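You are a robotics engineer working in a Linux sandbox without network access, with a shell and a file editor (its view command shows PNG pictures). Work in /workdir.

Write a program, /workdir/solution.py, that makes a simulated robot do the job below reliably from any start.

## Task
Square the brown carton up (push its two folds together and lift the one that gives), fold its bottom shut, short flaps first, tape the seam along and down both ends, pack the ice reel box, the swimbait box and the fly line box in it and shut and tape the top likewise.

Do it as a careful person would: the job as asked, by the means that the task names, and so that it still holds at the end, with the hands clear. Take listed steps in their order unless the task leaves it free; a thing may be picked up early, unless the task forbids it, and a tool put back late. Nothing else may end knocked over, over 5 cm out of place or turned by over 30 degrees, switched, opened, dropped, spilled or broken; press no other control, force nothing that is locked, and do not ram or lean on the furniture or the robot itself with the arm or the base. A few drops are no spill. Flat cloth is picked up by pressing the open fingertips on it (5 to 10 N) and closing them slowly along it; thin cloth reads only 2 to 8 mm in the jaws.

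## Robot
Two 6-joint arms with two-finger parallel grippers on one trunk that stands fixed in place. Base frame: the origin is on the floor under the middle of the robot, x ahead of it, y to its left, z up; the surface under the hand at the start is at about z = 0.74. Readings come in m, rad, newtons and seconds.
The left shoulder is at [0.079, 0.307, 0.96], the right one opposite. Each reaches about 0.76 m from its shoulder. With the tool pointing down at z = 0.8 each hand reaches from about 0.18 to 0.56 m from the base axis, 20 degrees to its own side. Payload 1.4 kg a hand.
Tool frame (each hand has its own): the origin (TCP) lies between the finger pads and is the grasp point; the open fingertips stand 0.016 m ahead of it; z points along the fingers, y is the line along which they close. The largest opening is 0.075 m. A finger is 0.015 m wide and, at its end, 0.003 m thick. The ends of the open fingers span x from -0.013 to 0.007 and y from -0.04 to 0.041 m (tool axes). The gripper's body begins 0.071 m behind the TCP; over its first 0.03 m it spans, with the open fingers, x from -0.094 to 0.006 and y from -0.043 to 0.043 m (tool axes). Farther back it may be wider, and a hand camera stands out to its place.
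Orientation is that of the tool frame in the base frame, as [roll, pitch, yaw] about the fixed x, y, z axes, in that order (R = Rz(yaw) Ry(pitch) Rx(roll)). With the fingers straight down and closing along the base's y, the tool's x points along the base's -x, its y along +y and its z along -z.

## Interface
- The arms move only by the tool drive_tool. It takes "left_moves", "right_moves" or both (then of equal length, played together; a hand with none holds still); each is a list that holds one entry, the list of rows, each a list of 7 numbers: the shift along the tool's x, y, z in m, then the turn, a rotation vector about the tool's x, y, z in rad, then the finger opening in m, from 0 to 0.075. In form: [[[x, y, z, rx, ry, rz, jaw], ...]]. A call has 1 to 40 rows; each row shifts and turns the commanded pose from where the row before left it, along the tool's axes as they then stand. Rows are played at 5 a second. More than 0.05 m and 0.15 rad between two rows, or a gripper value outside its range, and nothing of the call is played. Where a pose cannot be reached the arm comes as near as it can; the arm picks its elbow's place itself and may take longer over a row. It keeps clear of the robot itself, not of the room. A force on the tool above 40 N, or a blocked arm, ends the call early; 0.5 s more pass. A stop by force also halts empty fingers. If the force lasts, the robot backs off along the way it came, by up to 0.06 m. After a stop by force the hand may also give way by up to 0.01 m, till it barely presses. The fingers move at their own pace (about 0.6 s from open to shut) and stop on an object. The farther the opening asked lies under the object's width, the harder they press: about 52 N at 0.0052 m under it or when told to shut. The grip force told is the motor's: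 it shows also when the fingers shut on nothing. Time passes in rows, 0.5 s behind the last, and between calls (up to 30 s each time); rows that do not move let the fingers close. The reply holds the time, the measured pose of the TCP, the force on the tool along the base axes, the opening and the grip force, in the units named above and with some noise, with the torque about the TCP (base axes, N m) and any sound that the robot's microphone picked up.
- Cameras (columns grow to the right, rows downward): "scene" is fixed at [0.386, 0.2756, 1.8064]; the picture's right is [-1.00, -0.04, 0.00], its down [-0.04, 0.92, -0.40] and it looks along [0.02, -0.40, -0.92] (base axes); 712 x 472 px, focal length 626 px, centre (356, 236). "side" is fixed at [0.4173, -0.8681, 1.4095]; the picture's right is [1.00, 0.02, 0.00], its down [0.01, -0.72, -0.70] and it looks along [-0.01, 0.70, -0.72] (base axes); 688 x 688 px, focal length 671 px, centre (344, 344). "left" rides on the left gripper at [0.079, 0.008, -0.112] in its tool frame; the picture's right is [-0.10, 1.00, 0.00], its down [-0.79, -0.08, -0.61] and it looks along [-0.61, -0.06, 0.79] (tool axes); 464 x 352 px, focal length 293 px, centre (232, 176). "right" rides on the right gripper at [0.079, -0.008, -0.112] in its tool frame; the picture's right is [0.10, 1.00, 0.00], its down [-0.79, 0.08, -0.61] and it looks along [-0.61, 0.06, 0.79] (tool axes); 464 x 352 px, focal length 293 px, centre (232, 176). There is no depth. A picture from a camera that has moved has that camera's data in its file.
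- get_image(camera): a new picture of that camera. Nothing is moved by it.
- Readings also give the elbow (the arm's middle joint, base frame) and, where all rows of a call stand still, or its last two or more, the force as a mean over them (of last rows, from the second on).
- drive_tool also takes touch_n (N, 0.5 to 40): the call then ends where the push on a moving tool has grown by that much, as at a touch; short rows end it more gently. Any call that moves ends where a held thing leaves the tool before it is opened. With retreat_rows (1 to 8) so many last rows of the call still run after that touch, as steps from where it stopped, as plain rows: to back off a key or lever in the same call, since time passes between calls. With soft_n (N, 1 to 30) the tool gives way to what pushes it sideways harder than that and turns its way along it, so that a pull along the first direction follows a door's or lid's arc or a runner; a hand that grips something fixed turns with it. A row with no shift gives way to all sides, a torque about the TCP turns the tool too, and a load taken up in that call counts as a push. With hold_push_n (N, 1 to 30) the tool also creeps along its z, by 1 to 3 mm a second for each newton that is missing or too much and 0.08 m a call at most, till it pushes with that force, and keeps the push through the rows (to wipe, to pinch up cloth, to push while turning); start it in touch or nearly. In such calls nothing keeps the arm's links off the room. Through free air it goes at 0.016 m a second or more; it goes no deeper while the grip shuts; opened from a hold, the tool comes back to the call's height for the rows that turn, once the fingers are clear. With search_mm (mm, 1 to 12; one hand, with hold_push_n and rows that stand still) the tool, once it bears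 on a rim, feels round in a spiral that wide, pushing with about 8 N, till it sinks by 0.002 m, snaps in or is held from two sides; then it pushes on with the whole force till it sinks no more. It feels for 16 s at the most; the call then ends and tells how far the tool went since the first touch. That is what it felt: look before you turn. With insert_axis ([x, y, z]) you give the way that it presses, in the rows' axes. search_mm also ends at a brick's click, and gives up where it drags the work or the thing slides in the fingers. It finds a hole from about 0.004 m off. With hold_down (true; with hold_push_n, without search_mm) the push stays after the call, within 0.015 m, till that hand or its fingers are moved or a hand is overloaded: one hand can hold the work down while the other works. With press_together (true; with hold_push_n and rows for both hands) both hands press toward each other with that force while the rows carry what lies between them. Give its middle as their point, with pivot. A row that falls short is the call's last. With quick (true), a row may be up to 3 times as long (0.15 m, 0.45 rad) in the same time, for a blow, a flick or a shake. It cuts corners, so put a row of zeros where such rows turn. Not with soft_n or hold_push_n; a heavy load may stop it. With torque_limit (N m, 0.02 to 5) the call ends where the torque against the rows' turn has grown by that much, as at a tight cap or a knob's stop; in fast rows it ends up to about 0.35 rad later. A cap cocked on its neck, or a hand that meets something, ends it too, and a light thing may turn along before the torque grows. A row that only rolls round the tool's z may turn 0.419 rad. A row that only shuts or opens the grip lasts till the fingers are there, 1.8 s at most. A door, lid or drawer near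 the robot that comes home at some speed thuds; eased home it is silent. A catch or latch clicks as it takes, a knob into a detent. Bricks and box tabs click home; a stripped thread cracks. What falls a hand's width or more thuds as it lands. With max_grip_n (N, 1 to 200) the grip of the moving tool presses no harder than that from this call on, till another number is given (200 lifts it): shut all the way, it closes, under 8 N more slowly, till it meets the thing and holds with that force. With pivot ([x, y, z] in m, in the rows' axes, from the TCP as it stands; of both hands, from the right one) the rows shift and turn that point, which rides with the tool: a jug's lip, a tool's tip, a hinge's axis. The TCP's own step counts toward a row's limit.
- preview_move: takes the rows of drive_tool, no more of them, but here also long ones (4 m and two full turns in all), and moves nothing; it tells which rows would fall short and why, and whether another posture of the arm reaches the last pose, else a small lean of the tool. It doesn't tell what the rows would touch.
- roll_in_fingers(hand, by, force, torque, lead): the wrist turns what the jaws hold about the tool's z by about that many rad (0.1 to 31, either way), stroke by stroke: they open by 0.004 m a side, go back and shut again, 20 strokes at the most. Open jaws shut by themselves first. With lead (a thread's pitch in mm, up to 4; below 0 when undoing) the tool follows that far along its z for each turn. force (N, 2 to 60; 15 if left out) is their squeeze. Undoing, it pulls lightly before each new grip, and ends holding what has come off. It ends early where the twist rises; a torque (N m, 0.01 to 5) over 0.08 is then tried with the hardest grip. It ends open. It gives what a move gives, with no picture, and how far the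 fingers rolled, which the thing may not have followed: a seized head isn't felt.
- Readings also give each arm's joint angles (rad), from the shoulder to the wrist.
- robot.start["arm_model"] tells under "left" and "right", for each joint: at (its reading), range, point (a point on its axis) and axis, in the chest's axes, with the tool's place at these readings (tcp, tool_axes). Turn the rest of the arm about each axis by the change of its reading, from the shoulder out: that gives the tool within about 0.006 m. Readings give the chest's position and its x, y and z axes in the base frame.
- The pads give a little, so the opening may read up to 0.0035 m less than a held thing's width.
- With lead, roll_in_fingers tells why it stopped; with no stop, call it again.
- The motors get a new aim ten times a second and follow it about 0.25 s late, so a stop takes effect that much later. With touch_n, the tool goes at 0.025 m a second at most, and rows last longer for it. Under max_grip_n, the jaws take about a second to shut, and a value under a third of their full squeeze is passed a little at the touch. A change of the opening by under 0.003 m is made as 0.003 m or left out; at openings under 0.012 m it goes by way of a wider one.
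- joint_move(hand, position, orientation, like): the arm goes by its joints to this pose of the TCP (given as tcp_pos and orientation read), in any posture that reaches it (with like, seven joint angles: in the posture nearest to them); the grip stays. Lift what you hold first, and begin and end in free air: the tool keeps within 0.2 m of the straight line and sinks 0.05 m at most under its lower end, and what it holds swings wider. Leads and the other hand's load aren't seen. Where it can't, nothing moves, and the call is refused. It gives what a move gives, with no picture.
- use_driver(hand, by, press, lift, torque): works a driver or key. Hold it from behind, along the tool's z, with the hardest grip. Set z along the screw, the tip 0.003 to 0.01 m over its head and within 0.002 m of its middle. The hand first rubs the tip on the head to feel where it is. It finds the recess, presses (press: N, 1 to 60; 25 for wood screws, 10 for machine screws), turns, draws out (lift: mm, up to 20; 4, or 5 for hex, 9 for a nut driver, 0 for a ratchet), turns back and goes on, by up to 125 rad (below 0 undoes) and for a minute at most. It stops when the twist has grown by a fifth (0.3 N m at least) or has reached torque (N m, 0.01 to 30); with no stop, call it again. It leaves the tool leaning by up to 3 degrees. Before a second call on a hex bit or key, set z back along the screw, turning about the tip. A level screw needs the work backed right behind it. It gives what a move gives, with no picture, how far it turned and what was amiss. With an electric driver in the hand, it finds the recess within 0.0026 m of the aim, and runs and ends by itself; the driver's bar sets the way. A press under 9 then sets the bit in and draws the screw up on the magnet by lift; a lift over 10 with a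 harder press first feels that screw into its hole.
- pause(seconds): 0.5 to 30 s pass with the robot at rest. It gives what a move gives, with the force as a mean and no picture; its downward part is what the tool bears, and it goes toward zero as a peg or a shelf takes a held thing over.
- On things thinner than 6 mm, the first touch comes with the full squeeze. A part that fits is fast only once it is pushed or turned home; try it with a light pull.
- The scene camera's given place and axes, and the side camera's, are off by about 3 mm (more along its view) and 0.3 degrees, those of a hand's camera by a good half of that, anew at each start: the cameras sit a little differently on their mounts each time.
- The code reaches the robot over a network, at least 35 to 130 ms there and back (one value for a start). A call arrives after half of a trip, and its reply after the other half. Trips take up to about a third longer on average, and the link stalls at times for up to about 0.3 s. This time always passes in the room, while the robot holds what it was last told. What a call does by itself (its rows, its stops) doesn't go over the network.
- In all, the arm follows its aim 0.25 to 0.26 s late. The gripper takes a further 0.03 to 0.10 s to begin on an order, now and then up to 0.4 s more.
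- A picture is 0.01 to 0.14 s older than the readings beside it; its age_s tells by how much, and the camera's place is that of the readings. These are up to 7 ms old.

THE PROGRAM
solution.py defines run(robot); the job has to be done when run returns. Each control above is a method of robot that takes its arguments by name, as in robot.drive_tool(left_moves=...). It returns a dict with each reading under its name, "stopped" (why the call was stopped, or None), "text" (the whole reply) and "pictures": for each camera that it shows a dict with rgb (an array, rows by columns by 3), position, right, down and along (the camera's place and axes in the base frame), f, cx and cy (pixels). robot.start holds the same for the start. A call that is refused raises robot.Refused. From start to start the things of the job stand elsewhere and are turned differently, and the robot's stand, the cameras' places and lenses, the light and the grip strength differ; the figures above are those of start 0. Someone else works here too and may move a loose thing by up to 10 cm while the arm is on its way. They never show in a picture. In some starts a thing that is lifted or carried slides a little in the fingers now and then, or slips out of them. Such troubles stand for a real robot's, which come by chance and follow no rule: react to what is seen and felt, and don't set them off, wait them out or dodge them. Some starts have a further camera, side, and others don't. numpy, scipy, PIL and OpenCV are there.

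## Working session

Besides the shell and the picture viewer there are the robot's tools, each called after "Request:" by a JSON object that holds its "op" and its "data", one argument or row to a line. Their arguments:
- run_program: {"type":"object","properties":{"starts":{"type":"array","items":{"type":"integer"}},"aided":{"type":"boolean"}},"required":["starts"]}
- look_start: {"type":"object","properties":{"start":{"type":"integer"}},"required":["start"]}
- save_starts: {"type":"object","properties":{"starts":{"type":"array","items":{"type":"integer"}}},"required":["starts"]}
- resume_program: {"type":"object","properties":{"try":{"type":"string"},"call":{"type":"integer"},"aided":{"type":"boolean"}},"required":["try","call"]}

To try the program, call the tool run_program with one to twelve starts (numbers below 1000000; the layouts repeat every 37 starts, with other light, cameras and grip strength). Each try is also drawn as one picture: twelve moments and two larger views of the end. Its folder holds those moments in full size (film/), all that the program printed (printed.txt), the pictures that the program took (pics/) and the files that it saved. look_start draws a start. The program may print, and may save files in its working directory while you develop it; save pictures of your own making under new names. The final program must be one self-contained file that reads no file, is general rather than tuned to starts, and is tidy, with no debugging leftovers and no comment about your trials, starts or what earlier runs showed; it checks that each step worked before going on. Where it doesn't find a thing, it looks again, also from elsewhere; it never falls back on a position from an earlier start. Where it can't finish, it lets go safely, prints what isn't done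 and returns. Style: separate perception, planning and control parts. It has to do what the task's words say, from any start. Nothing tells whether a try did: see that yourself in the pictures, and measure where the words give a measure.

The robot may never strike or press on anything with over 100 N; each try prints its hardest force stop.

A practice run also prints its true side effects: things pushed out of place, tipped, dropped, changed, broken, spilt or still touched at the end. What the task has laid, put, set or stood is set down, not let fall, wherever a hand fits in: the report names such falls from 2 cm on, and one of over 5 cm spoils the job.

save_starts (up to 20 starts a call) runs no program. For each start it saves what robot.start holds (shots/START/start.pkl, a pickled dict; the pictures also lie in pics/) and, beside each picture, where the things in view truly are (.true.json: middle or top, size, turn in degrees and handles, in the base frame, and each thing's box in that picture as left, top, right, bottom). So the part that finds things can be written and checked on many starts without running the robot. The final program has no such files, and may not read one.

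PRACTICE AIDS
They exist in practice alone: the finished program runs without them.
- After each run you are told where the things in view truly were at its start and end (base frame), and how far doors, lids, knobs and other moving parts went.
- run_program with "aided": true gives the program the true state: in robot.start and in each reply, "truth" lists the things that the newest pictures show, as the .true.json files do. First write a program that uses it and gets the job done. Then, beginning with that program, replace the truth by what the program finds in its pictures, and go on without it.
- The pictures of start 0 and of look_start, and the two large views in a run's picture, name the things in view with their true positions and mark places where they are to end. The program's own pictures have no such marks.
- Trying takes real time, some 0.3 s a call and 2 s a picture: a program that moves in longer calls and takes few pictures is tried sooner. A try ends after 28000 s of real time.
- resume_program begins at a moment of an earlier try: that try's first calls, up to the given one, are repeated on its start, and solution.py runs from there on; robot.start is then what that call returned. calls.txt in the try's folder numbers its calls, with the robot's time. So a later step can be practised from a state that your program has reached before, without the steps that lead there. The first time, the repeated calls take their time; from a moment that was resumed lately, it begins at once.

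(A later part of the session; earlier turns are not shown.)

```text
truly, at the start (base frame, m): ice reel box middle [0.379, 0.043, 0.76], turned 153.0 degrees; brown carton inside top [0.509, -0.212, 0.818], turned -93.0 degrees; swimbait box middle [0.533, 0.08, 0.755], turned 137.0 degrees; fly line box middle [0.67, 0.115, 0.757], turned 119.0 degrees; brown carton left bottom flap middle [0.471, -0.174, 0.748], turned to 0.0 degrees (shut 90.0, open 0.0); brown carton front bottom flap middle [0.465, -0.209, 0.742], turned to 0.0 degrees (shut 90.0, open 0.0); brown carton back bottom flap middle [0.456, -0.359, 0.751], turned to 0.0 degrees (shut 90.0, open 0.0); brown carton left wall middle [0.556, -0.179, 0.748], turned to 2.0 degrees (shut 90.0, open 0.0); brown carton right bottom flap middle [0.458, -0.394, 0.744], turned to -0.0 degrees (shut 90.0, open 0.0); brown carton back wall middle [0.545, -0.364, 0.751], turned to 178.0 degrees (shut 90.0, open 0.0); brown carton right wall middle [0.543, -0.399, 0.744], turned to 2.0 degrees (shut 90.0, open 0.0); brown carton left top flap middle [0.64, -0.184, 0.748], turned to 0.0 degrees (shut 90.0, open 0.0); brown carton front top flap middle [0.642, -0.219, 0.742], turned to 0.0 degrees (shut 90.0, open 0.0)
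truly, at the end (base frame, m): brown carton middle [0.458, -0.124, 0.792], turned -36.0 degrees; brown carton back wall middle [0.372, -0.251, 0.792], turned to 92.6 degrees (shut 90.0, open 0.0); brown carton back top flap middle [0.394, -0.221, 0.843], turned to 90.3 degrees (shut 90.0, open 0.0)
truly, parts that move: brown carton left bottom flap turns from 90 (shut) to 0 (open) degrees: 0 at the start, -5.3 to 148.2 on the way, 89.7 at the end; brown carton front bottom flap turns from 90 (shut) to 0 (open) degrees: 0 at the start, -1.5 to 90.3 on the way, 90 at the end; brown carton back bottom flap turns from 90 (shut) to 0 (open) degrees: 0 at the start, -1.7 to 90.3 on the way, 90 at the end; brown carton left wall turns from 90 (shut) to 0 (open) degrees: 2 at the start, 2 to 135 on the way, 87.4 at the end; brown carton right bottom flap turns from 90 (shut) to 0 (open) degrees: -0 at the start, -0.7 to 149.6 on the way, 89.7 at the end; brown carton back wall turns from 90 (shut) to 0 (open) degrees: 178 at the start, 45 to 178 on the way, 92.6 at the end; brown carton right wall turns from 90 (shut) to 0 (open) degrees: 2 at the start, 2 to 135 on the way, 87.4 at the end; brown carton left top flap turns from 90 (shut) to 0 (open) degrees: 0 at the start, 0 to 146.5 on the way, 90 at the end
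trying again: the swimbait box is not where it was
The carton is packed and taped shut.

start 231: the program ran to its end; ended at 1208 s after 710 calls; force stops 0; side effects: none; picture: runs/105_start231/film.png
truly, at the start (base frame, m): ice reel box middle [0.335, 0.179, 0.76], turned -136.0 degrees; brown carton inside top [0.435, -0.08, 0.818], turned -111.0 degrees; swimbait box middle [0.46, 0.145, 0.755], turned -95.0 degrees; fly line box middle [0.587, 0.093, 0.757], turned -47.0 degrees; brown carton back bottom flap middle [0.341, -0.204, 0.751], turned to 0.0 degrees (shut 90.0, open 0.0); brown carton back wall middle [0.424, -0.236, 0.751], turned to 178.0 degrees (shut 90.0, open 0.0); brown carton back top flap middle [0.507, -0.268, 0.751], turned to 0.0 degrees (shut 90.0, open 0.0); brown carton front bottom flap middle [0.394, -0.064, 0.742], turned to 0.0 degrees (shut 90.0, open 0.0); brown carton left bottom flap middle [0.41, -0.033, 0.748], turned to 0.0 degrees (shut 90.0, open 0.0); brown carton left wall middle [0.489, -0.063, 0.748], turned to 2.0 degrees (shut 90.0, open 0.0); brown carton front top flap middle [0.56, -0.127, 0.742], turned to 0.0 degrees (shut 90.0, open 0.0); brown carton left top flap middle [0.569, -0.093, 0.748], turned to 0.0 degrees (shut 90.0, open 0.0); red tape gun middle [0.464, -0.496, 0.769], turned 10.0 degrees; carton leaflet middle [0.809, -0.17, 0.873], turned -90.0 degrees
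truly, at the end (base frame, m): brown carton middle [0.469, -0.123, 0.792], turned -39.0 degrees; brown carton back wall middle [0.377, -0.246, 0.792], turned to 92.6 degrees (shut 90.0, open 0.0); brown carton back top flap middle [0.401, -0.216, 0.843], turned to 90.3 degrees (shut 90.0, open 0.0); red tape gun middle [0.463, -0.499, 0.769], turned 10.0 degrees; brown carton right top flap middle [0.479, -0.232, 0.839], turned to 90.1 degrees (shut 90.0, open 0.0); brown carton left top flap middle [0.367, -0.136, 0.839], turned to 90.0 degrees (shut 90.0, open 0.0); brown carton right wall middle [0.509, -0.255, 0.792], turned to 87.4 degrees (shut 90.0, open 0.0); brown carton front top flap middle [0.445, -0.152, 0.843], turned to 90.3 degrees (shut 90.0, open 0.0); brown carton left wall middle [0.336, -0.113, 0.792], turned to 87.4 degrees (shut 90.0, open 0.0); brown carton front bottom flap middle [0.445, -0.152, 0.742], turned to 90.0 degrees (shut 90.0, open 0.0)
truly, parts that move: brown carton back bottom flap turns from 90 (shut) to 0 (open) degrees: 0 at the start, 0 to 90.3 on the way, 90 at the end; brown carton back wall turns from 90 (shut) to 0 (open) degrees: 178 at the start, 45 to 178 on the way, 92.6 at the end; brown carton back top flap turns from 90 (shut) to 0 (open) degrees: 0 at the start, -1.9 to 90.4 on the way, 90.3 at the end; brown carton front bottom flap turns from 90 (shut) to 0 (open) degrees: 0 at the start, -1.5 to 90.3 on the way, 90 at the end; brown carton left bottom flap turns from 90 (shut) to 0 (open) degrees: 0 at the start, -5.3 to 149.1 on the way, 89.7 at the end; brown carton left wall turns from 90 (shut) to 0 (open) degrees: 2 at the start, 2 to 135 on the way, 87.4 at the end; brown carton front top flap turns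 from 90 (shut) to 0 (open) degrees: 0 at the start, 0 to 90.3 on the way, 90.3 at the end; brown carton left top flap turns from 90 (shut) to 0 (open) degrees: 0 at the start, 0 to 147.1 on the way, 90 at the end
trying again: the fly line box has slipped out of the fingers
trying again: the tape gun has slipped out of the fingers
The carton is packed and taped shut.

start 232: the program ran to its end; ended at 1219 s after 711 calls; force stops 0; side effects: none; picture: runs/105_start232/film.png
truly, at the start (base frame, m): brown carton middle [0.488, -0.184, 0.742], turned -111.0 degrees; ice reel box middle [0.396, 0.038, 0.76], turned 149.0 degrees; brown carton inside top [0.447, -0.168, 0.818], turned -111.0 degrees; swimbait box middle [0.576, 0.131, 0.755], turned -10.0 degrees; fly line box middle [0.527, 0.005, 0.757], turned 15.0 degrees; brown carton back bottom flap middle [0.352, -0.292, 0.751], turned to 0.0 degrees (shut 90.0, open 0.0); brown carton right bottom flap middle [0.343, -0.326, 0.744], turned to -0.0 degrees (shut 90.0, open 0.0); brown carton front bottom flap middle [0.406, -0.152, 0.742], turned to 0.0 degrees (shut 90.0, open 0.0); brown carton back wall middle [0.435, -0.324, 0.751], turned to 178.0 degrees (shut 90.0, open 0.0); brown carton left bottom flap middle [0.422, -0.121, 0.748], turned to 0.0 degrees (shut 90.0, open 0.0); brown carton right wall middle [0.422, -0.357, 0.744], turned to 2.0 degrees (shut 90.0, open 0.0); brown carton left wall middle [0.501, -0.151, 0.748], turned to 2.0 degrees (shut 90.0, open 0.0); brown carton back top flap middle [0.518, -0.356, 0.751], turned to 0.0 degrees (shut 90.0, open 0.0); brown carton right top flap middle [0.501, -0.387, 0.744], turned to -0.0 degrees (shut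 90.0, open 0.0); brown carton front top flap middle [0.571, -0.216, 0.742], turned to 0.0 degrees (shut 90.0, open 0.0); brown carton left top flap middle [0.58, -0.182, 0.748], turned to 0.0 degrees (shut 90.0, open 0.0)
truly, at the end (base frame, m): brown carton middle [0.473, -0.126, 0.792], turned -40.0 degrees; brown carton back top flap middle [0.403, -0.218, 0.843], turned to 90.3 degrees (shut 90.0, open 0.0); brown carton right top flap middle [0.481, -0.235, 0.839], turned to 90.1 degrees (shut 90.0, open 0.0); brown carton back wall middle [0.379, -0.247, 0.792], turned to 92.6 degrees (shut 90.0, open 0.0); brown carton left top flap middle [0.371, -0.137, 0.839], turned to 90.3 degrees (shut 90.0, open 0.0); brown carton front top flap middle [0.448, -0.155, 0.843], turned to 90.3 degrees (shut 90.0, open 0.0); brown carton right wall middle [0.511, -0.259, 0.792], turned to 87.4 degrees (shut 90.0, open 0.0); brown carton left wall middle [0.341, -0.114, 0.792], turned to 87.4 degrees (shut 90.0, open 0.0); red tape gun middle [0.466, -0.55, 0.769], turned 10.0 degrees
truly, parts that move: brown carton back bottom flap turns from 90 (shut) to 0 (open) degrees: 0 at the start, 0 to 90.3 on the way, 90.1 at the end; brown carton right bottom flap turns from 90 (shut) to 0 (open) degrees: -0 at the start, -0 to 147.9 on the way, 89.7 at the end; brown carton front bottom flap turns from 90 (shut) to 0 (open) degrees: 0 at the start, 0 to 90.3 on the way, 90 at the end; brown carton back wall turns from 90 (shut) to 0 (open) degrees: 178 at the start, 45 to 178 on the way, 92.6 at the end; brown carton left bottom flap turns from 90 (shut) to 0 (open) degrees: 0 at the start, -5.5 to 149 on the way, 89.7 at the end; brown carton right wall turns from 90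 (shut) to 0 (open) degrees: 2 at the start, 2 to 135 on the way, 87.4 at the end; brown carton left wall turns from 90 (shut) to 0 (open) degrees: 2 at the start, 2 to 135 on the way, 87.4 at the end; brown carton back top flap turns from 90 (shut) to 0 (open) degrees: 0 at the start, -1.5 to 90.4 on the way, 90.3 at the end
The carton is packed and taped shut.

start 233: the program ran to its end; ended at 1334 s after 759 calls; force stops 0; side effects: none; picture: runs/105_start233/film.png
truly, at the start (base frame, m): brown carton middle [0.394, -0.026, 0.742], turned -102.0 degrees; ice reel box middle [0.506, 0.219, 0.76], turned -69.0 degrees; brown carton inside top [0.35, -0.017, 0.818], turned -102.0 degrees; swimbait box middle [0.316, 0.266, 0.755], turned -179.0 degrees; fly line box middle [0.603, 0.153, 0.757], turned 104.0 degrees; brown carton back bottom flap middle [0.276, -0.154, 0.751], turned to 0.0 degrees (shut 90.0, open 0.0); brown carton front bottom flap middle [0.307, -0.008, 0.742], turned to 0.0 degrees (shut 90.0, open 0.0); brown carton back wall middle [0.363, -0.173, 0.751], turned to 178.0 degrees (shut 90.0, open 0.0); brown carton left bottom flap middle [0.318, 0.026, 0.748], turned to 0.0 degrees (shut 90.0, open 0.0); brown carton left wall middle [0.401, 0.008, 0.748], turned to 2.0 degrees (shut 90.0, open 0.0); brown carton right bottom flap middle [0.273, -0.19, 0.744], turned to -0.0 degrees (shut 90.0, open 0.0); brown carton right wall middle [0.356, -0.207, 0.744], turned to 2.0 degrees (shut 90.0, open 0.0); brown carton back top flap middle [0.45, -0.191, 0.751], turned to 0.0 degrees (shut 90.0, open 0.0); brown carton front top flap middle [0.481, -0.044, 0.742], turned to 0.0 degrees (shut 90.0, open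 0.0); brown carton left top flap middle [0.484, -0.009, 0.748], turned to 0.0 degrees (shut 90.0, open 0.0); brown carton right top flap middle [0.439, -0.224, 0.744], turned to -0.0 degrees (shut 90.0, open 0.0)
truly, at the end (base frame, m): brown carton middle [0.477, -0.126, 0.792], turned -42.0 degrees; brown carton back top flap middle [0.404, -0.216, 0.843], turned to 90.3 degrees (shut 90.0, open 0.0); brown carton right top flap middle [0.481, -0.236, 0.839], turned to 90.1 degrees (shut 90.0, open 0.0); brown carton back wall middle [0.378, -0.244, 0.792], turned to 92.6 degrees (shut 90.0, open 0.0); brown carton left top flap middle [0.374, -0.134, 0.839], turned to 90.1 degrees (shut 90.0, open 0.0); brown carton front top flap middle [0.451, -0.155, 0.843], turned to 90.3 degrees (shut 90.0, open 0.0); red tape gun middle [0.415, -0.449, 0.769], turned 10.0 degrees; brown carton right wall middle [0.51, -0.261, 0.792], turned to 87.4 degrees (shut 90.0, open 0.0); brown carton left wall middle [0.345, -0.11, 0.792], turned to 87.4 degrees (shut 90.0, open 0.0)
truly, parts that move: brown carton back bottom flap turns from 90 (shut) to 0 (open) degrees: 0 at the start, 0 to 90.3 on the way, 90 at the end; brown carton front bottom flap turns from 90 (shut) to 0 (open) degrees: 0 at the start, -1.5 to 90.3 on the way, 90 at the end; brown carton back wall turns from 90 (shut) to 0 (open) degrees: 178 at the start, 45 to 178 on the way, 92.6 at the end; brown carton left bottom flap turns from 90 (shut) to 0 (open) degrees: 0 at the start, -5.3 to 148.1 on the way, 89.7 at the end; brown carton left wall turns from 90 (shut) to 0 (open) degrees: 2 at the start, 2 to 135 on the way, 87.4 at the end; brown carton right bottom flap turns from 90 (shut) to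 0 (open) degrees: -0 at the start, -0.6 to 146.6 on the way, 89.7 at the end; brown carton right wall turns from 90 (shut) to 0 (open) degrees: 2 at the start, 2 to 135 on the way, 87.4 at the end; brown carton back top flap turns from 90 (shut) to 0 (open) degrees: 0 at the start, -1 to 90.3 on the way, 90.3 at the end
trying again: the ice reel box is not where it was
The carton is packed and taped shut.

start 251: the program ran to its end; ended at 967 s after 579 calls; force stops 0; side effects: none; picture: runs/105_start251/film.png
truly, at the start (base frame, m): ice reel box middle [0.404, 0.059, 0.76], turned -111.0 degrees; brown carton inside top [0.479, -0.173, 0.818], turned -87.0 degrees; swimbait box middle [0.574, 0.136, 0.755], turned -4.0 degrees; fly line box middle [0.66, 0.001, 0.757], turned 163.0 degrees; brown carton front bottom flap middle [0.435, -0.176, 0.742], turned to 0.0 degrees (shut 90.0, open 0.0); brown carton left bottom flap middle [0.437, -0.14, 0.748], turned to 0.0 degrees (shut 90.0, open 0.0); brown carton back bottom flap middle [0.442, -0.325, 0.751], turned to 0.0 degrees (shut 90.0, open 0.0); brown carton left wall middle [0.522, -0.136, 0.748], turned to 2.0 degrees (shut 90.0, open 0.0); brown carton right bottom flap middle [0.447, -0.36, 0.744], turned to -0.0 degrees (shut 90.0, open 0.0); brown carton back wall middle [0.531, -0.321, 0.751], turned to 178.0 degrees (shut 90.0, open 0.0); brown carton right wall middle [0.532, -0.356, 0.744], turned to 2.0 degrees (shut 90.0, open 0.0); brown carton left top flap middle [0.607, -0.132, 0.748], turned to 0.0 degrees (shut 90.0, open 0.0); brown carton front top flap middle [0.612, -0.167, 0.742], turned to 0.0 degrees (shut 90.0, open 0.0); brown carton back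 top flap middle [0.619, -0.317, 0.751], turned to 0.0 degrees (shut 90.0, open 0.0); brown carton right top flap middle [0.617, -0.352, 0.744], turned to -0.0 degrees (shut 90.0, open 0.0)
truly, at the end (base frame, m): brown carton middle [0.433, 0.129, 0.792], turned -44.0 degrees; ice reel box middle [0.412, 0.095, 0.766], turned 136.0 degrees; swimbait box middle [0.442, 0.223, 0.755], turned -34.0 degrees; fly line box middle [0.6, 0.033, 0.757], turned 149.0 degrees; brown carton left top flap middle [0.301, 0.149, 0.877], turned to 0.0 degrees (shut 90.0, open 0.0); brown carton left wall middle [0.301, 0.149, 0.792], turned to 87.4 degrees (shut 90.0, open 0.0); brown carton front top flap middle [0.432, 0.129, 0.881], turned to 1.3 degrees (shut 90.0, open 0.0); brown carton back top flap middle [0.33, 0.014, 0.881], turned to -0.8 degrees (shut 90.0, open 0.0)
truly, parts that move: brown carton front bottom flap turns from 90 (shut) to 0 (open) degrees: 0 at the start, 0 to 90.3 on the way, 90.2 at the end; brown carton left bottom flap turns from 90 (shut) to 0 (open) degrees: 0 at the start, -5.2 to 148.4 on the way, 90 at the end; brown carton back bottom flap turns from 90 (shut) to 0 (open) degrees: 0 at the start, 0 to 90.3 on the way, 90.2 at the end; brown carton left wall turns from 90 (shut) to 0 (open) degrees: 2 at the start, 2 to 135 on the way, 87.4 at the end; brown carton right bottom flap turns from 90 (shut) to 0 (open) degrees: -0 at the start, -0.5 to 147.3 on the way, 89.9 at the end; brown carton back wall turns from 90 (shut) to 0 (open) degrees: 178 at the start, 45 to 178 on the way, 92.6 at the end; brown carton right wall turns from 90 (shut) to 0 (open) degrees: 2 at the start, 2 to 135 on the way, 87.4 at the end; brown carton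 left top flap turns from 90 (shut) to 0 (open) degrees: 0 at the start, 0 to 0 on the way, 0 at the end
Giving up: too many attempts have failed. Not done: packing the fly line box, packing the swimbait box, folding the top's short flaps, folding the top's long flaps, taping the top, putting the tape gun back.

start 256: the program ran to its end; ended at 1271 s after 743 calls; force stops 0; side effects: none; picture: runs/105_start256/film.png
truly, at the start (base frame, m): brown carton middle [0.462, -0.18, 0.742], turned -80.0 degrees; ice reel box middle [0.438, 0.042, 0.76], turned -73.0 degrees; brown carton inside top [0.418, -0.188, 0.818], turned -80.0 degrees; swimbait box middle [0.539, 0.193, 0.755], turned 119.0 degrees; fly line box middle [0.695, 0.133, 0.757], turned 84.0 degrees; brown carton left bottom flap middle [0.372, -0.161, 0.748], turned to 0.0 degrees (shut 90.0, open 0.0); brown carton front bottom flap middle [0.375, -0.196, 0.742], turned to 0.0 degrees (shut 90.0, open 0.0); brown carton left wall middle [0.456, -0.145, 0.748], turned to 2.0 degrees (shut 90.0, open 0.0); brown carton back bottom flap middle [0.402, -0.343, 0.751], turned to 0.0 degrees (shut 90.0, open 0.0); brown carton back wall middle [0.489, -0.327, 0.751], turned to 178.0 degrees (shut 90.0, open 0.0); brown carton right bottom flap middle [0.412, -0.377, 0.744], turned to -0.0 degrees (shut 90.0, open 0.0); brown carton left top flap middle [0.539, -0.13, 0.748], turned to 0.0 degrees (shut 90.0, open 0.0); brown carton front top flap middle [0.549, -0.164, 0.742], turned to 0.0 degrees (shut 90.0, open 0.0); brown carton right wall middle [0.495, -0.362, 0.744], turned to 2.0 degrees (shut 90.0, open 0.0); brown carton back top flap middle [0.576, -0.311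, 0.751], turned to 0.0 degrees (shut 90.0, open 0.0); brown carton right top flap middle [0.579, -0.347, 0.744], turned to -0.0 degrees (shut 90.0, open 0.0)
truly, at the end (base frame, m): brown carton middle [0.474, -0.126, 0.792], turned -39.0 degrees; brown carton back top flap middle [0.406, -0.22, 0.843], turned to 90.3 degrees (shut 90.0, open 0.0); brown carton back wall middle [0.382, -0.249, 0.792], turned to 92.6 degrees (shut 90.0, open 0.0); brown carton right top flap middle [0.484, -0.235, 0.839], turned to 90.1 degrees (shut 90.0, open 0.0); brown carton left top flap middle [0.372, -0.14, 0.839], turned to 90.3 degrees (shut 90.0, open 0.0); brown carton front top flap middle [0.45, -0.156, 0.843], turned to 90.3 degrees (shut 90.0, open 0.0); brown carton right wall middle [0.515, -0.258, 0.792], turned to 87.4 degrees (shut 90.0, open 0.0); brown carton back bottom flap middle [0.406, -0.22, 0.742], turned to 90.0 degrees (shut 90.0, open 0.0); red tape gun middle [0.515, -0.548, 0.769], turned 10.0 degrees; brown carton left wall middle [0.341, -0.117, 0.792], turned to 87.4 degrees (shut 90.0, open 0.0)
truly, parts that move: brown carton left bottom flap turns from 90 (shut) to 0 (open) degrees: 0 at the start, -5.3 to 145.5 on the way, 89.7 at the end; brown carton front bottom flap turns from 90 (shut) to 0 (open) degrees: 0 at the start, -0.4 to 90.4 on the way, 90 at the end; brown carton left wall turns from 90 (shut) to 0 (open) degrees: 2 at the start, 2 to 135 on the way, 87.4 at the end; brown carton back bottom flap turns from 90 (shut) to 0 (open) degrees: 0 at the start, -0.4 to 90.3 on the way, 90 at the end; brown carton back wall turns from 90 (shut) to 0 (open) degrees: 178 at the start, 45 to 178 on the way, 92.6 at the end; brown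 carton right bottom flap turns from 90 (shut) to 0 (open) degrees: -0 at the start, -0.1 to 150.1 on the way, 89.7 at the end; brown carton left top flap turns from 90 (shut) to 0 (open) degrees: 0 at the start, 0 to 147.1 on the way, 90.3 at the end; brown carton front top flap turns from 90 (shut) to 0 (open) degrees: 0 at the start, -0.2 to 90.3 on the way, 90.3 at the end
trying again: the swimbait box is not where it was
trying again: the swimbait box is not where it was
The carton is packed and taped shut.
```

```bash
cd /workdir; ls runs/105_start228 runs/105_start228/pics | head -30; sed -n 1,5p runs/105_start228/calls.txt; cat src/48_plan_tape.py
```

```text
runs/105_start228:
calls.txt
film
film.png
pics
printed.txt
solution.py

runs/105_start228/pics:
000_left.json
000_left.png
000_right.json
000_right.png
000_scene.json
000_scene.png
000_side.json
000_side.png
003_scene.json
003_scene.png
004_side.json
004_side.png
006_right.json
006_right.png
009_left.json
009_left.png
013_left.json
013_left.png
015_left.json
015_left.png
018_left.json
1 1.9 s drive_tool
2 4.3 s drive_tool
3 4.4 s get_image
4 4.5 s get_image
5 8.9 s drive_tool
# ----------------------------------------------------------------------------------------------
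# Planning: taping. The roller goes up the end wall at +x, along the seam and down the other end wall.
# It presses only on the faces and rounds the corners freely; the left hand holds the carton meanwhile
# ----------------------------------------------------------------------------------------------

ON_END, ON_TOP = INSIDE[0] / 2 + BOARD + ROLLER_RADIUS, LID + ROLLER_RADIUS
START_PUSH, TOP_PUSH, END_PUSH, HOLD_PUSHES, HOLD_OPENING = 6.5, 10, 8, (20, 18), 0.03
TAPE_BEGIN, TAPE_END, OVER_FLAPS, OVER_TOP = 0.0, 0.007, 0.07, 0.035


def roller_legs(first, last):
    """The roller's x and z, the gun's slope in degrees and the push along x and z; first and last are slopes.

    The tape parts if the roller takes hold again far from where it left off, so the corners are rounded closely.
    """
    return {
        "start": [(ON_END + 0.03, TAPE_BEGIN, first, 0, 0), (ON_END, TAPE_BEGIN, first, 0, 0),
                  (ON_END, TAPE_BEGIN, first, -START_PUSH, 0), (ON_END, 0.042, first, -START_PUSH, 0)],
        "corner": [(ON_END, 0.042, first, 0, 0), (0.134, 0.058, first, 0, 0), (0.129, 0.072, -86, 0, 0),
                   (0.105, 0.072, -82, 0, 0), (0.103, ON_TOP, -82, 0, 0), (0.103, ON_TOP, -82, 0, -TOP_PUSH),
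                   (0.04, ON_TOP, -78, -1, -TOP_PUSH)],
        "seam": [(-0.03, ON_TOP, -65, -1, -TOP_PUSH), (-0.102, ON_TOP, -50, -1, -TOP_PUSH),
                 (-0.102, ON_TOP, -50, -1, 0), (-0.112, 0.07, -48, 0, 0), (-0.136, 0.068, last, 0, 0),
                 (-0.138, 0.041, last, 0, 0)],
        "end": [(-0.138, 0.041, last, 0, 0), (-ON_END, 0.041, last, 0, 0), (-ON_END, 0.041, last, END_PUSH, 0),
                (-ON_END, TAPE_END, last, END_PUSH, -1)],
        "again": [(-ON_END, 0.025, last, END_PUSH, 0), (-ON_END, 0.025, last, END_PUSH + 2, 0),
                  (-ON_END, TAPE_END - 0.005, last, END_PUSH + 2, -1)],
        "cut": [(-ON_END, TAPE_END, -48, END_PUSH, 0), (-ON_END - 0.005, TAPE_END - 0.002, -60, END_PUSH, 0),
                (-ON_END - 0.005, TAPE_END - 0.002, -60, 0, 0), (-ON_END - 0.035, TAPE_END + 0.01, -60, 0, 0)],
    }


def roller_stroke(carton, grip, leg):
    x, z, slope, *push = np.array(leg, float).T
    ahead, up = swung(X, Z, slope * DEG), swung(Z, -X, slope * DEG)
    guns = placed(ROLLER, np.stack([ahead, up, cross(ahead, up)], axis=-1), np.column_stack([x, 0 * x, z]))
    forces = np.column_stack([push[0], 0 * x, push[1]]) @ carton.frame[:3, :3].T
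    return Stroke("right", carton.frame @ guns @ grip, forces, apply(inverse(grip), ROLLER))


class Hold:
    """Candidate poses, in the carton's frame, in which the left fingertips lie on a spot of its shut top."""

    def __init__(self, scene, axes, spots, opening, hover, costs=0):
        self.points = np.where(axes[:, 2:, 0] > 0, TIP_HEEL, TIP_TOE)
        self.grips = placed(self.points, axes, spots + LID * Z)
        tools = scene.carton.frame @ self.grips
        score = worth("left", [tools, shifted(tools, hover * Z)], opening, scene.blocks(CARTON, GUN))
        balls = arm_balls("left", tools, opening)
        body = clearance(balls[:, PALM.start:], [scene.carton.folded(range(4), SHUT).hull()])
        self.score = np.minimum(score, PER_METRE * (body - 0.004)) - costs
        self.good = np.argsort(-self.score)[:np.clip(np.sum(self.score > 0), 1, 250)]
        self.balls = balls[self.good]

    def beside(self, other_arm):
        """The worth, pose and touching point of the best candidate, given all that the other arm sweeps."""
        links = 5 * (spacing(self.balls[:, LINKS], other_arm) - 0.035)
        score = np.min([self.score[self.good], apart(self.balls, other_arm), links], axis=0)
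        score += 0.05 * self.score[self.good]
        return score.max(), self.grips[self.good[score.argmax()]], self.points[self.good[score.argmax()]]


def seam_hold(scene):
    """The open fingers stand astride the seam, so that each closes one long flap."""
    tilt, camera, along = grid(np.arange(0, 71, 5) * DEG, vec(-1, 1), vec(-0.075, -0.06, -0.045))
    axes = tool_axes(swung(-Z, X, tilt), camera[:, None] * swung(X, Z, tilt))
    return Hold(scene, axes, along[:, None] * X, 0.05, OVER_FLAPS)


def top_hold(scene):
    """Both fingertips press on the top, so that the carton does not slide away from the roller."""
    tilt, azimuth, camera, x, y = grid(np.arange(10, 71, 10) * DEG, np.arange(0, 360, 15) * DEG, vec(-1, 1),
                                       vec(-0.03, 0, 0.03, 0.06), vec(0, 0.03, 0.05))
    axes = tool_axes(swung(-Z, swung(X, Y, azimuth), tilt), camera[:, None] * swung(swung(X, Y, azimuth), Z, tilt))
    return Hold(scene, axes, np.column_stack([x, y, 0 * x]), HOLD_OPENING, OVER_TOP, 0.4 * y + 0.3 * np.abs(x))


class Taping:
    """The grip on the gun, its slopes at both ends and the left hand's two holds, for the carton as it stands."""

    def __init__(self, scene, grips=None):
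        self.scene, self.load = scene, scene.things[GUN].load
        self.blocks = scene.blocks(CARTON, GUN) + [TABLE_BLOCK]
        grips = gun_grip(np.ones(3), np.full(3, -0.045), vec(0, 10, 20) * DEG) if grips is None else grips
        holds, plans = (seam_hold(scene), top_hold(scene)), []
        for grip in grips:
            start = max((self.rated(grip, first, 0, ["start", "corner"], holds[0]) for first in (-86, -92, -100)),
                        key=lambda plan: plan[0])
            end = max((self.rated(grip, 0, last, ["end", "cut"], holds[1]) for last in (-40, -35, -30)),
                      key=lambda plan: plan[0] + 0.003 * plan[2])
            rest = self.rated(grip, 0, end[2], ["seam"])[0]
            plans.append((min(start[0], end[0], rest) + 0.05 * (start[0] + end[0]), grip, start, end))
        self.worth, self.grip, start, end = plans[best(vec(*[plan[0] for plan in plans]), "tape the seam")]
        self.legs, self.holds = roller_legs(start[1], end[2]), (start[3], end[3])

    def rated(self, grip, first, last, names, hold=None):
        legs = roller_legs(first, last)
        tools = roller_stroke(self.scene.carton, grip, sum((legs[name] for name in names), [])).tools
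        score = worth("right", tools[:, None], 0.022, self.blocks, self.load(grip))[0]
        if hold is None or score < LEAST:
            return score - LEAST * (score < LEAST), first, last, None
        swept = arm_balls("right", tools[[0, len(tools) // 2, -1]], 0.022, self.load(grip)[::2])
        held, *touch = hold.beside(np.delete(swept, np.r_[1:14, 16:29], axis=1).reshape(-1, 4))
        return min(score, held), first, last, touch

    def stroke(self, name):
        return roller_stroke(self.scene.carton, self.grip, self.legs[name])

    def pressed(self, index, heights, pushes):
        """A stroke of the left hand through some heights over one of its holds."""
        grip, point = self.holds[index]
        tools = shifted(self.scene.carton.frame @ grip, vec(*heights)[:, None] * Z)
        return Stroke("left", tools, -vec(*pushes)[:, None] * Z, point)

    def backed(self, name):
        """A leg down the far end, with the hold that takes up most of the roller's sideways push."""
        roller = self.stroke(name)
        hold = self.pressed(1, [0] * len(roller.tools), [HOLD_PUSHES[1]] * len(roller.tools))
        hold.forces = hold.forces - 0.65 * roller.forces * (1, 1, 0)
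        return roller, hold

    def left_over_top(self, index, tool):
        """How far the left fingertips of a tool at this pose are over the shut carton's top."""
        return apply(inverse(self.scene.carton.frame) @ tool, self.holds[index][1])[2] - LID


def plan_taping(scene):
    taping = Taping(scene)
    return taping.worth, taping
```

View /workdir/runs/105_start228/film.png

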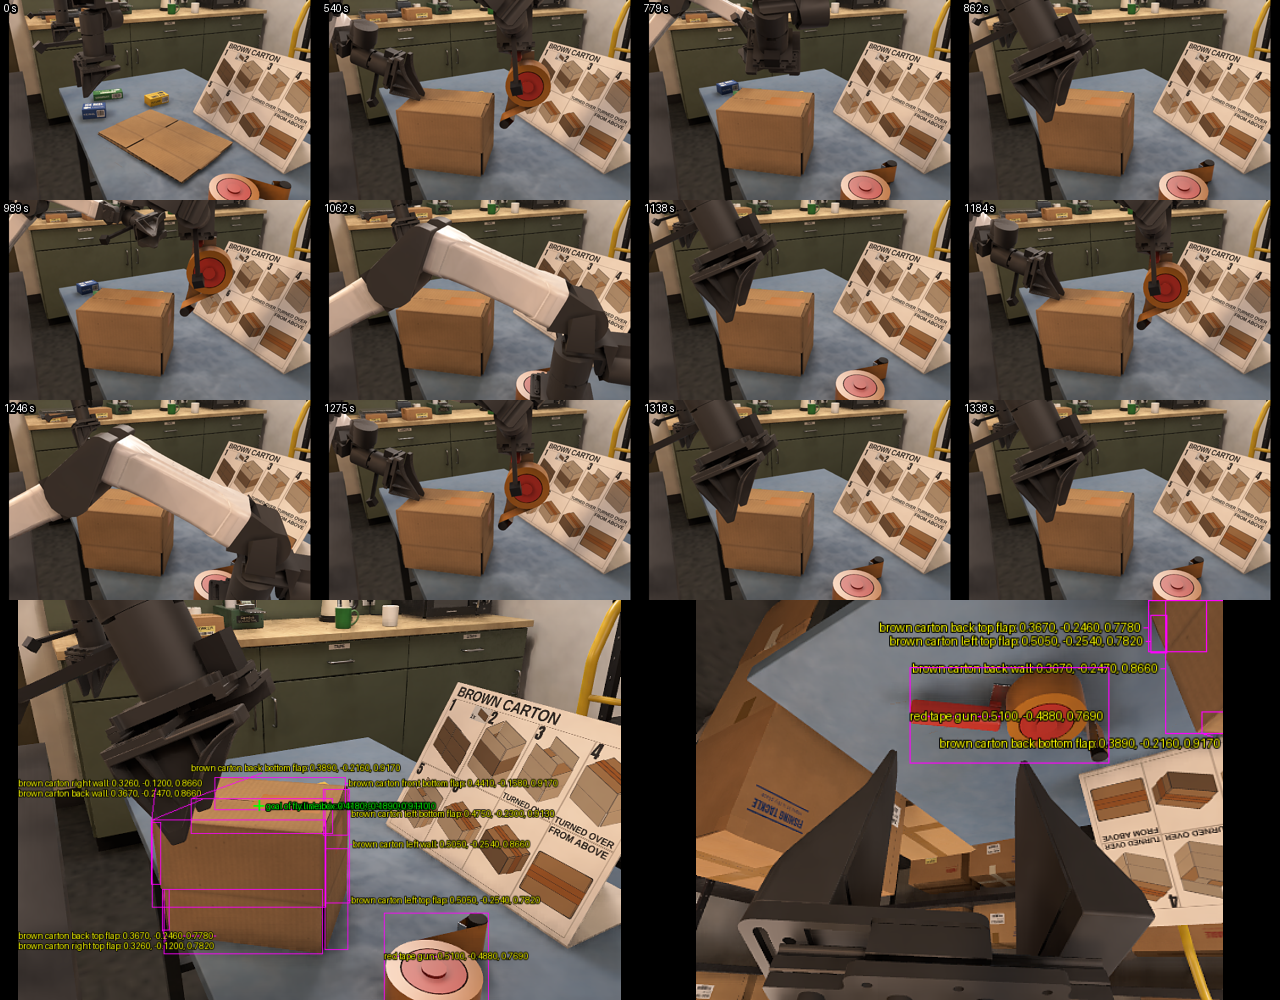

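```bash
cd /workdir; grep -n "roller_legs\|def pressing" -r src | head; sed -n '/^def pressing/,/^def /p' src/20_arm.py; sed -n '/^class Stroke/,/^def \|^class Clasp/p' src/40_scene.py; awk '$2>480 && $2<680' runs/105_start228/calls.txt | tr '\n' ';' | sed 's/drive_tool/d/g; s/get_image/i/g; s/ s / /g' | cut -c1-2500; bash dev/mk.sh STOP=11
```

```text
src/48_plan_tape.py:11:def roller_legs(first, last):
src/48_plan_tape.py:95:        self.legs, self.holds = roller_legs(start[1], end[2]), (start[3], end[3])
src/48_plan_tape.py:98:        legs = roller_legs(first, last)
src/20_arm.py:76:def pressing(hand, tool, force, point=TIP):
def pressing(hand, tool, force, point=TIP):
    """The pose to command so that the soft arm holds the tool here while its point pushes with a force."""
    return bent(hand, tool, joint_torques(hand, tool, force, point) * (SERVO_GIVE + LINK_GIVE))


def sag(hand, tool):
class Stroke:
    """Tool poses in turn, each with the force that a point of the tool is to push with there."""

    def __init__(self, hand, tools, forces=(0, 0, 0), points=TIP):
        self.hand, self.tools = hand, np.asarray(tools)
        self.forces, self.points = (np.broadcast_to(values, (len(tools), 3)) for values in (forces, points))

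    def moved(self, shift):
        return Stroke(self.hand, shift @ self.tools, self.forces @ shift[:3, :3].T, self.points)

    def aims(self):
        return [pressing(self.hand, *moment) for moment in zip(self.tools, self.forces, self.points)]


270 480.2 d;271 480.3 i;272 483.4 d;273 483.5 i;274 483.6 i;275 483.7 i;276 490.9 d;277 490.9 i;278 491.0 i;279 491.1 i;280 492.9 d;281 494.7 d;282 496.3 d;283 498.6 d;284 500.0 d;285 501.0 d;286 502.6 d;287 503.8 d;288 504.1 i;289 504.2 i;290 504.3 i;291 510.1 d;292 510.2 i;293 510.3 i;294 510.4 i;295 512.2 d;296 514.0 d;297 515.3 d;298 523.9 d;299 526.5 d;300 526.6 i;301 526.7 i;302 526.8 i;303 526.9 i;304 528.7 d;305 532.1 d;306 532.2 i;307 532.3 i;308 532.4 i;309 534.3 d;310 536.1 d;311 537.8 d;312 540.2 d;313 540.3 i;314 540.4 i;315 540.5 i;316 545.8 d;317 545.9 i;318 546.0 i;319 546.1 i;320 555.8 d;321 558.0 d;322 560.2 d;323 562.6 d;324 570.6 d;325 572.0 d;326 573.0 d;327 574.6 d;328 575.8 d;329 576.0 i;330 576.1 i;331 576.2 i;332 580.4 d;333 584.0 d;334 584.0 i;335 584.1 i;336 584.4 i;337 584.5 i;338 584.6 i;339 588.9 d;340 589.0 i;341 592.9 d;342 592.9 i;343 593.0 i;344 593.1 i;345 597.2 d;346 597.2 i;347 600.9 d;348 601.8 d;349 601.9 i;350 602.0 i;351 602.1 i;352 603.8 d;353 605.8 d;354 607.2 d;355 616.2 d;356 619.7 d;357 619.8 i;358 620.0 i;359 620.1 i;360 620.2 i;361 622.0 d;362 624.8 d;363 624.9 i;364 625.0 i;365 625.1 i;366 626.9 d;367 628.7 d;368 630.5 d;369 632.9 d;370 633.0 i;371 633.1 i;372 633.2 i;373 638.3 d;374 638.4 i;375 638.5 i;376 638.6 i;377 648.2 d;378 650.4 d;379 652.6 d;380 655.0 d;381 663.1 d;382 664.5 d;383 665.5 d;384 667.1 d;385 668.3 d;386 668.3 i;387 668.4 i;388 668.5 i;389 672.6 d;390 676.3 d;391 677.2 d;392 677.3 i;393 677.4 i;394 677.7 i;395 677.8 i;396 677.9 i;
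```

Request:
{"op": "run_program", "data": {
  "starts": [228,225,251],
  "aided": true
}}

```text
start 228: the program ran to its end; ended at 775 s after 458 calls; force stops 0; side effects: none; picture: runs/106_start228/film.png
truly, at the start (base frame, m): ice reel box middle [0.385, 0.119, 0.76], turned -17.0 degrees; brown carton inside top [0.471, -0.097, 0.818], turned -70.0 degrees; swimbait box middle [0.479, 0.261, 0.755], turned 169.0 degrees; fly line box middle [0.648, 0.121, 0.757], turned -174.0 degrees; brown carton left bottom flap middle [0.421, -0.078, 0.748], turned to 0.0 degrees (shut 90.0, open 0.0); brown carton front bottom flap middle [0.43, -0.113, 0.742], turned to 0.0 degrees (shut 90.0, open 0.0); brown carton left wall middle [0.501, -0.049, 0.748], turned to 2.0 degrees (shut 90.0, open 0.0); brown carton back bottom flap middle [0.481, -0.253, 0.751], turned to 0.0 degrees (shut 90.0, open 0.0); brown carton right bottom flap middle [0.497, -0.285, 0.744], turned to -0.0 degrees (shut 90.0, open 0.0); brown carton back wall middle [0.564, -0.223, 0.751], turned to 178.0 degrees (shut 90.0, open 0.0); brown carton left top flap middle [0.581, -0.02, 0.748], turned to 0.0 degrees (shut 90.0, open 0.0); brown carton front top flap middle [0.597, -0.052, 0.742], turned to 0.0 degrees (shut 90.0, open 0.0); brown carton right wall middle [0.576, -0.256, 0.744], turned to 2.0 degrees (shut 90.0, open 0.0); brown carton back top flap middle [0.648, -0.193, 0.751], turned to 0.0 degrees (shut 90.0, open 0.0); brown carton right top flap middle [0.656, -0.227, 0.744], turned to -0.0 degrees (shut 90.0, open 0.0)
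truly, at the end (base frame, m): brown carton middle [0.429, 0.135, 0.792], turned -44.0 degrees; ice reel box middle [0.406, 0.095, 0.766], turned -44.0 degrees; swimbait box middle [0.479, 0.261, 0.755], turned 169.0 degrees; fly line box middle [0.355, 0.047, 0.765], turned 135.0 degrees; brown carton back top flap middle [0.327, 0.02, 0.881], turned to -0.7 degrees (shut 90.0, open 0.0); brown carton front top flap middle [0.429, 0.135, 0.881], turned to 1.2 degrees (shut 90.0, open 0.0); brown carton right top flap middle [0.458, 0.0, 0.877], turned to 0.4 degrees (shut 90.0, open 0.0); brown carton left top flap middle [0.298, 0.156, 0.877], turned to 0.0 degrees (shut 90.0, open 0.0); brown carton back wall middle [0.327, 0.021, 0.792], turned to 92.6 degrees (shut 90.0, open 0.0); brown carton right wall middle [0.458, 0.0, 0.792], turned to 87.4 degrees (shut 90.0, open 0.0); brown carton left wall middle [0.298, 0.156, 0.792], turned to 87.4 degrees (shut 90.0, open 0.0); brown carton back bottom flap middle [0.354, 0.048, 0.742], turned to 90.2 degrees (shut 90.0, open 0.0); brown carton right bottom flap middle [0.43, 0.026, 0.746], turned to 89.9 degrees (shut 90.0, open 0.0); brown carton front bottom flap middle [0.403, 0.108, 0.742], turned to 90.2 degrees (shut 90.0, open 0.0); brown carton left bottom flap middle [0.326, 0.13, 0.746], turned to 89.9 degrees (shut 90.0, open 0.0); red tape gun middle [0.52, -0.496, 0.769], turned 46.0 degrees
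truly, parts that move: brown carton left bottom flap turns from 90 (shut) to 0 (open) degrees: 0 at the start, -5.2 to 148.1 on the way, 89.9 at the end; brown carton front bottom flap turns from 90 (shut) to 0 (open) degrees: 0 at the start, 0 to 90.3 on the way, 90.2 at the end; brown carton left wall turns from 90 (shut) to 0 (open) degrees: 2 at the start, 2 to 135 on the way, 87.4 at the end; brown carton back bottom flap turns from 90 (shut) to 0 (open) degrees: 0 at the start, 0 to 90.3 on the way, 90.2 at the end; brown carton right bottom flap turns from 90 (shut) to 0 (open) degrees: -0 at the start, -0.4 to 146.6 on the way, 89.9 at the end; brown carton back wall turns from 90 (shut) to 0 (open) degrees: 178 at the start, 45 to 178 on the way, 92.6 at the end; brown carton left top flap turns from 90 (shut) to 0 (open) degrees: 0 at the start, 0 to 0 on the way, 0 at the end; brown carton front top flap turns from 90 (shut) to 0 (open) degrees: 0 at the start, 0 to 3.8 on the way, 1.2 at the end
trying again: the ice reel box is not where it was
end call 458 t=775 real=847 w87 b 90 90 90 90 t 0 0 1 -1 @0.429,0.135,0.792 y-44 t90

start 225: the program ran to its end; ended at 1018 s after 573 calls; force stops 0; side effects: none; picture: runs/106_start225/film.png
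truly, at the start (base frame, m): brown carton middle [0.522, -0.019, 0.742], turned -105.0 degrees; ice reel box middle [0.389, 0.238, 0.76], turned 14.0 degrees; brown carton inside top [0.479, -0.007, 0.818], turned -105.0 degrees; swimbait box middle [0.551, 0.292, 0.755], turned -155.0 degrees; fly line box middle [0.743, 0.189, 0.757], turned 152.0 degrees; brown carton back bottom flap middle [0.396, -0.14, 0.751], turned to 0.0 degrees (shut 90.0, open 0.0); brown carton left bottom flap middle [0.449, 0.038, 0.748], turned to 0.0 degrees (shut 90.0, open 0.0); brown carton front bottom flap middle [0.436, 0.005, 0.742], turned to 0.0 degrees (shut 90.0, open 0.0); brown carton back wall middle [0.482, -0.163, 0.751], turned to 178.0 degrees (shut 90.0, open 0.0); brown carton left wall middle [0.531, 0.015, 0.748], turned to 2.0 degrees (shut 90.0, open 0.0); brown carton back top flap middle [0.567, -0.187, 0.751], turned to 0.0 degrees (shut 90.0, open 0.0); brown carton left top flap middle [0.613, -0.008, 0.748], turned to 0.0 degrees (shut 90.0, open 0.0); brown carton front top flap middle [0.607, -0.043, 0.742], turned to 0.0 degrees (shut 90.0, open 0.0)
truly, at the end (base frame, m): brown carton middle [0.434, 0.135, 0.792], turned -44.0 degrees; ice reel box middle [0.409, 0.095, 0.766], turned 136.0 degrees; brown carton inside top [0.38, 0.08, 0.748], turned -44.0 degrees; swimbait box middle [0.551, 0.292, 0.755], turned -155.0 degrees; fly line box middle [0.359, 0.043, 0.765], turned 133.0 degrees; brown carton back top flap middle [0.331, 0.021, 0.881], turned to -1.0 degrees (shut 90.0, open 0.0); brown carton front top flap middle [0.433, 0.135, 0.881], turned to 1.3 degrees (shut 90.0, open 0.0); brown carton right top flap middle [0.463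, 0.0, 0.877], turned to -0.7 degrees (shut 90.0, open 0.0); brown carton left top flap middle [0.303, 0.156, 0.877], turned to 0.0 degrees (shut 90.0, open 0.0); brown carton back wall middle [0.331, 0.021, 0.792], turned to 92.6 degrees (shut 90.0, open 0.0); brown carton right wall middle [0.463, 0.0, 0.792], turned to 87.4 degrees (shut 90.0, open 0.0); brown carton left wall middle [0.303, 0.156, 0.792], turned to 87.4 degrees (shut 90.0, open 0.0); brown carton back bottom flap middle [0.358, 0.048, 0.742], turned to 90.2 degrees (shut 90.0, open 0.0); brown carton right bottom flap middle [0.434, 0.026, 0.746], turned to 89.9 degrees (shut 90.0, open 0.0); brown carton front bottom flap middle [0.407, 0.108, 0.742], turned to 90.2 degrees (shut 90.0, open 0.0); brown carton left bottom flap middle [0.331, 0.131, 0.746], turned to 89.9 degrees (shut 90.0, open 0.0)
truly, parts that move: brown carton back bottom flap turns from 90 (shut) to 0 (open) degrees: 0 at the start, 0 to 90.3 on the way, 90.2 at the end; brown carton left bottom flap turns from 90 (shut) to 0 (open) degrees: 0 at the start, -5.3 to 150.1 on the way, 89.9 at the end; brown carton front bottom flap turns from 90 (shut) to 0 (open) degrees: 0 at the start, 0 to 90.4 on the way, 90.2 at the end; brown carton back wall turns from 90 (shut) to 0 (open) degrees: 178 at the start, 45 to 178 on the way, 92.6 at the end; brown carton left wall turns from 90 (shut) to 0 (open) degrees: 2 at the start, 2 to 135 on the way, 87.4 at the end; brown carton back top flap turns from 90 (shut) to 0 (open) degrees: 0 at the start, -1.3 to 2.1 on the way, -1 at the end; brown carton left top flap turns from 90 (shut) to 0 (open) degrees: 0 at the start, 0 to 0 on the way, 0 at the end; brown carton front top flap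 turns from 90 (shut) to 0 (open) degrees: 0 at the start, 0 to 4.9 on the way, 1.3 at the end
end call 573 t=1018 real=1182 w87 b 90 90 90 90 t 0 -1 1 -1 @0.434,0.135,0.792 y-44 t90

start 251: the program ran to its end; ended at 923 s after 562 calls; force stops 0; side effects: none; picture: runs/106_start251/film.png
truly, at the start (base frame, m): ice reel box middle [0.404, 0.059, 0.76], turned -111.0 degrees; brown carton inside top [0.479, -0.173, 0.818], turned -87.0 degrees; swimbait box middle [0.574, 0.136, 0.755], turned -4.0 degrees; fly line box middle [0.66, 0.001, 0.757], turned 163.0 degrees; brown carton front bottom flap middle [0.435, -0.176, 0.742], turned to 0.0 degrees (shut 90.0, open 0.0); brown carton left bottom flap middle [0.437, -0.14, 0.748], turned to 0.0 degrees (shut 90.0, open 0.0); brown carton back bottom flap middle [0.442, -0.325, 0.751], turned to 0.0 degrees (shut 90.0, open 0.0); brown carton left wall middle [0.522, -0.136, 0.748], turned to 2.0 degrees (shut 90.0, open 0.0); brown carton right bottom flap middle [0.447, -0.36, 0.744], turned to -0.0 degrees (shut 90.0, open 0.0); brown carton back wall middle [0.531, -0.321, 0.751], turned to 178.0 degrees (shut 90.0, open 0.0); brown carton right wall middle [0.532, -0.356, 0.744], turned to 2.0 degrees (shut 90.0, open 0.0); brown carton left top flap middle [0.607, -0.132, 0.748], turned to 0.0 degrees (shut 90.0, open 0.0); brown carton front top flap middle [0.612, -0.167, 0.742], turned to 0.0 degrees (shut 90.0, open 0.0); brown carton back top flap middle [0.619, -0.317, 0.751], turned to 0.0 degrees (shut 90.0, open 0.0); brown carton right top flap middle [0.617, -0.352, 0.744], turned to -0.0 degrees (shut 90.0, open 0.0)
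truly, at the end (base frame, m): brown carton middle [0.427, 0.128, 0.792], turned -44.0 degrees; ice reel box middle [0.406, 0.095, 0.766], turned 137.0 degrees; swimbait box middle [0.442, 0.224, 0.755], turned -34.0 degrees; fly line box middle [0.36, 0.042, 0.765], turned 138.0 degrees; brown carton back top flap middle [0.324, 0.013, 0.881], turned to -0.8 degrees (shut 90.0, open 0.0); brown carton front top flap middle [0.427, 0.128, 0.881], turned to 0.8 degrees (shut 90.0, open 0.0); brown carton right top flap middle [0.457, -0.007, 0.877], turned to -0.7 degrees (shut 90.0, open 0.0); brown carton left top flap middle [0.296, 0.149, 0.877], turned to -0.0 degrees (shut 90.0, open 0.0); brown carton back wall middle [0.325, 0.014, 0.792], turned to 92.4 degrees (shut 90.0, open 0.0); brown carton right wall middle [0.456, -0.007, 0.792], turned to 87.6 degrees (shut 90.0, open 0.0); brown carton left wall middle [0.296, 0.149, 0.792], turned to 87.6 degrees (shut 90.0, open 0.0); brown carton back bottom flap middle [0.351, 0.041, 0.742], turned to 90.2 degrees (shut 90.0, open 0.0); brown carton right bottom flap middle [0.428, 0.019, 0.746], turned to 89.9 degrees (shut 90.0, open 0.0); brown carton front bottom flap middle [0.401, 0.101, 0.742], turned to 90.2 degrees (shut 90.0, open 0.0); brown carton left bottom flap middle [0.324, 0.123, 0.746], turned to 89.9 degrees (shut 90.0, open 0.0); carton leaflet middle [0.865, -0.219, 0.873], turned -89.0 degrees
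truly, parts that move: brown carton front bottom flap turns from 90 (shut) to 0 (open) degrees: 0 at the start, -1.5 to 90.3 on the way, 90.2 at the end; brown carton left bottom flap turns from 90 (shut) to 0 (open) degrees: 0 at the start, -5.3 to 147.6 on the way, 89.9 at the end; brown carton back bottom flap turns from 90 (shut) to 0 (open) degrees: 0 at the start, 0 to 90.4 on the way, 90.2 at the end; brown carton left wall turns from 90 (shut) to 0 (open) degrees: 2 at the start, 2 to 135 on the way, 87.6 at the end; brown carton right bottom flap turns from 90 (shut) to 0 (open) degrees: -0 at the start, -0.3 to 147.7 on the way, 89.9 at the end; brown carton back wall turns from 90 (shut) to 0 (open) degrees: 178 at the start, 45 to 178 on the way, 92.4 at the end; brown carton right wall turns from 90 (shut) to 0 (open) degrees: 2 at the start, 2 to 135 on the way, 87.6 at the end; brown carton left top flap turns from 90 (shut) to 0 (open) degrees: 0 at the start, 0 to 0 on the way, -0 at the end
trying again: left hand out of reach, approached as far as the arm can: row 6 (row 6: joint 4 at its end (1 is at the shoulder); short by 0.01 m and 0.017 rad)
end call 562 t=923 real=1007 w88 b 90 90 90 90 t -0 -1 1 -1 @0.427,0.128,0.792 y-44 t90
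```

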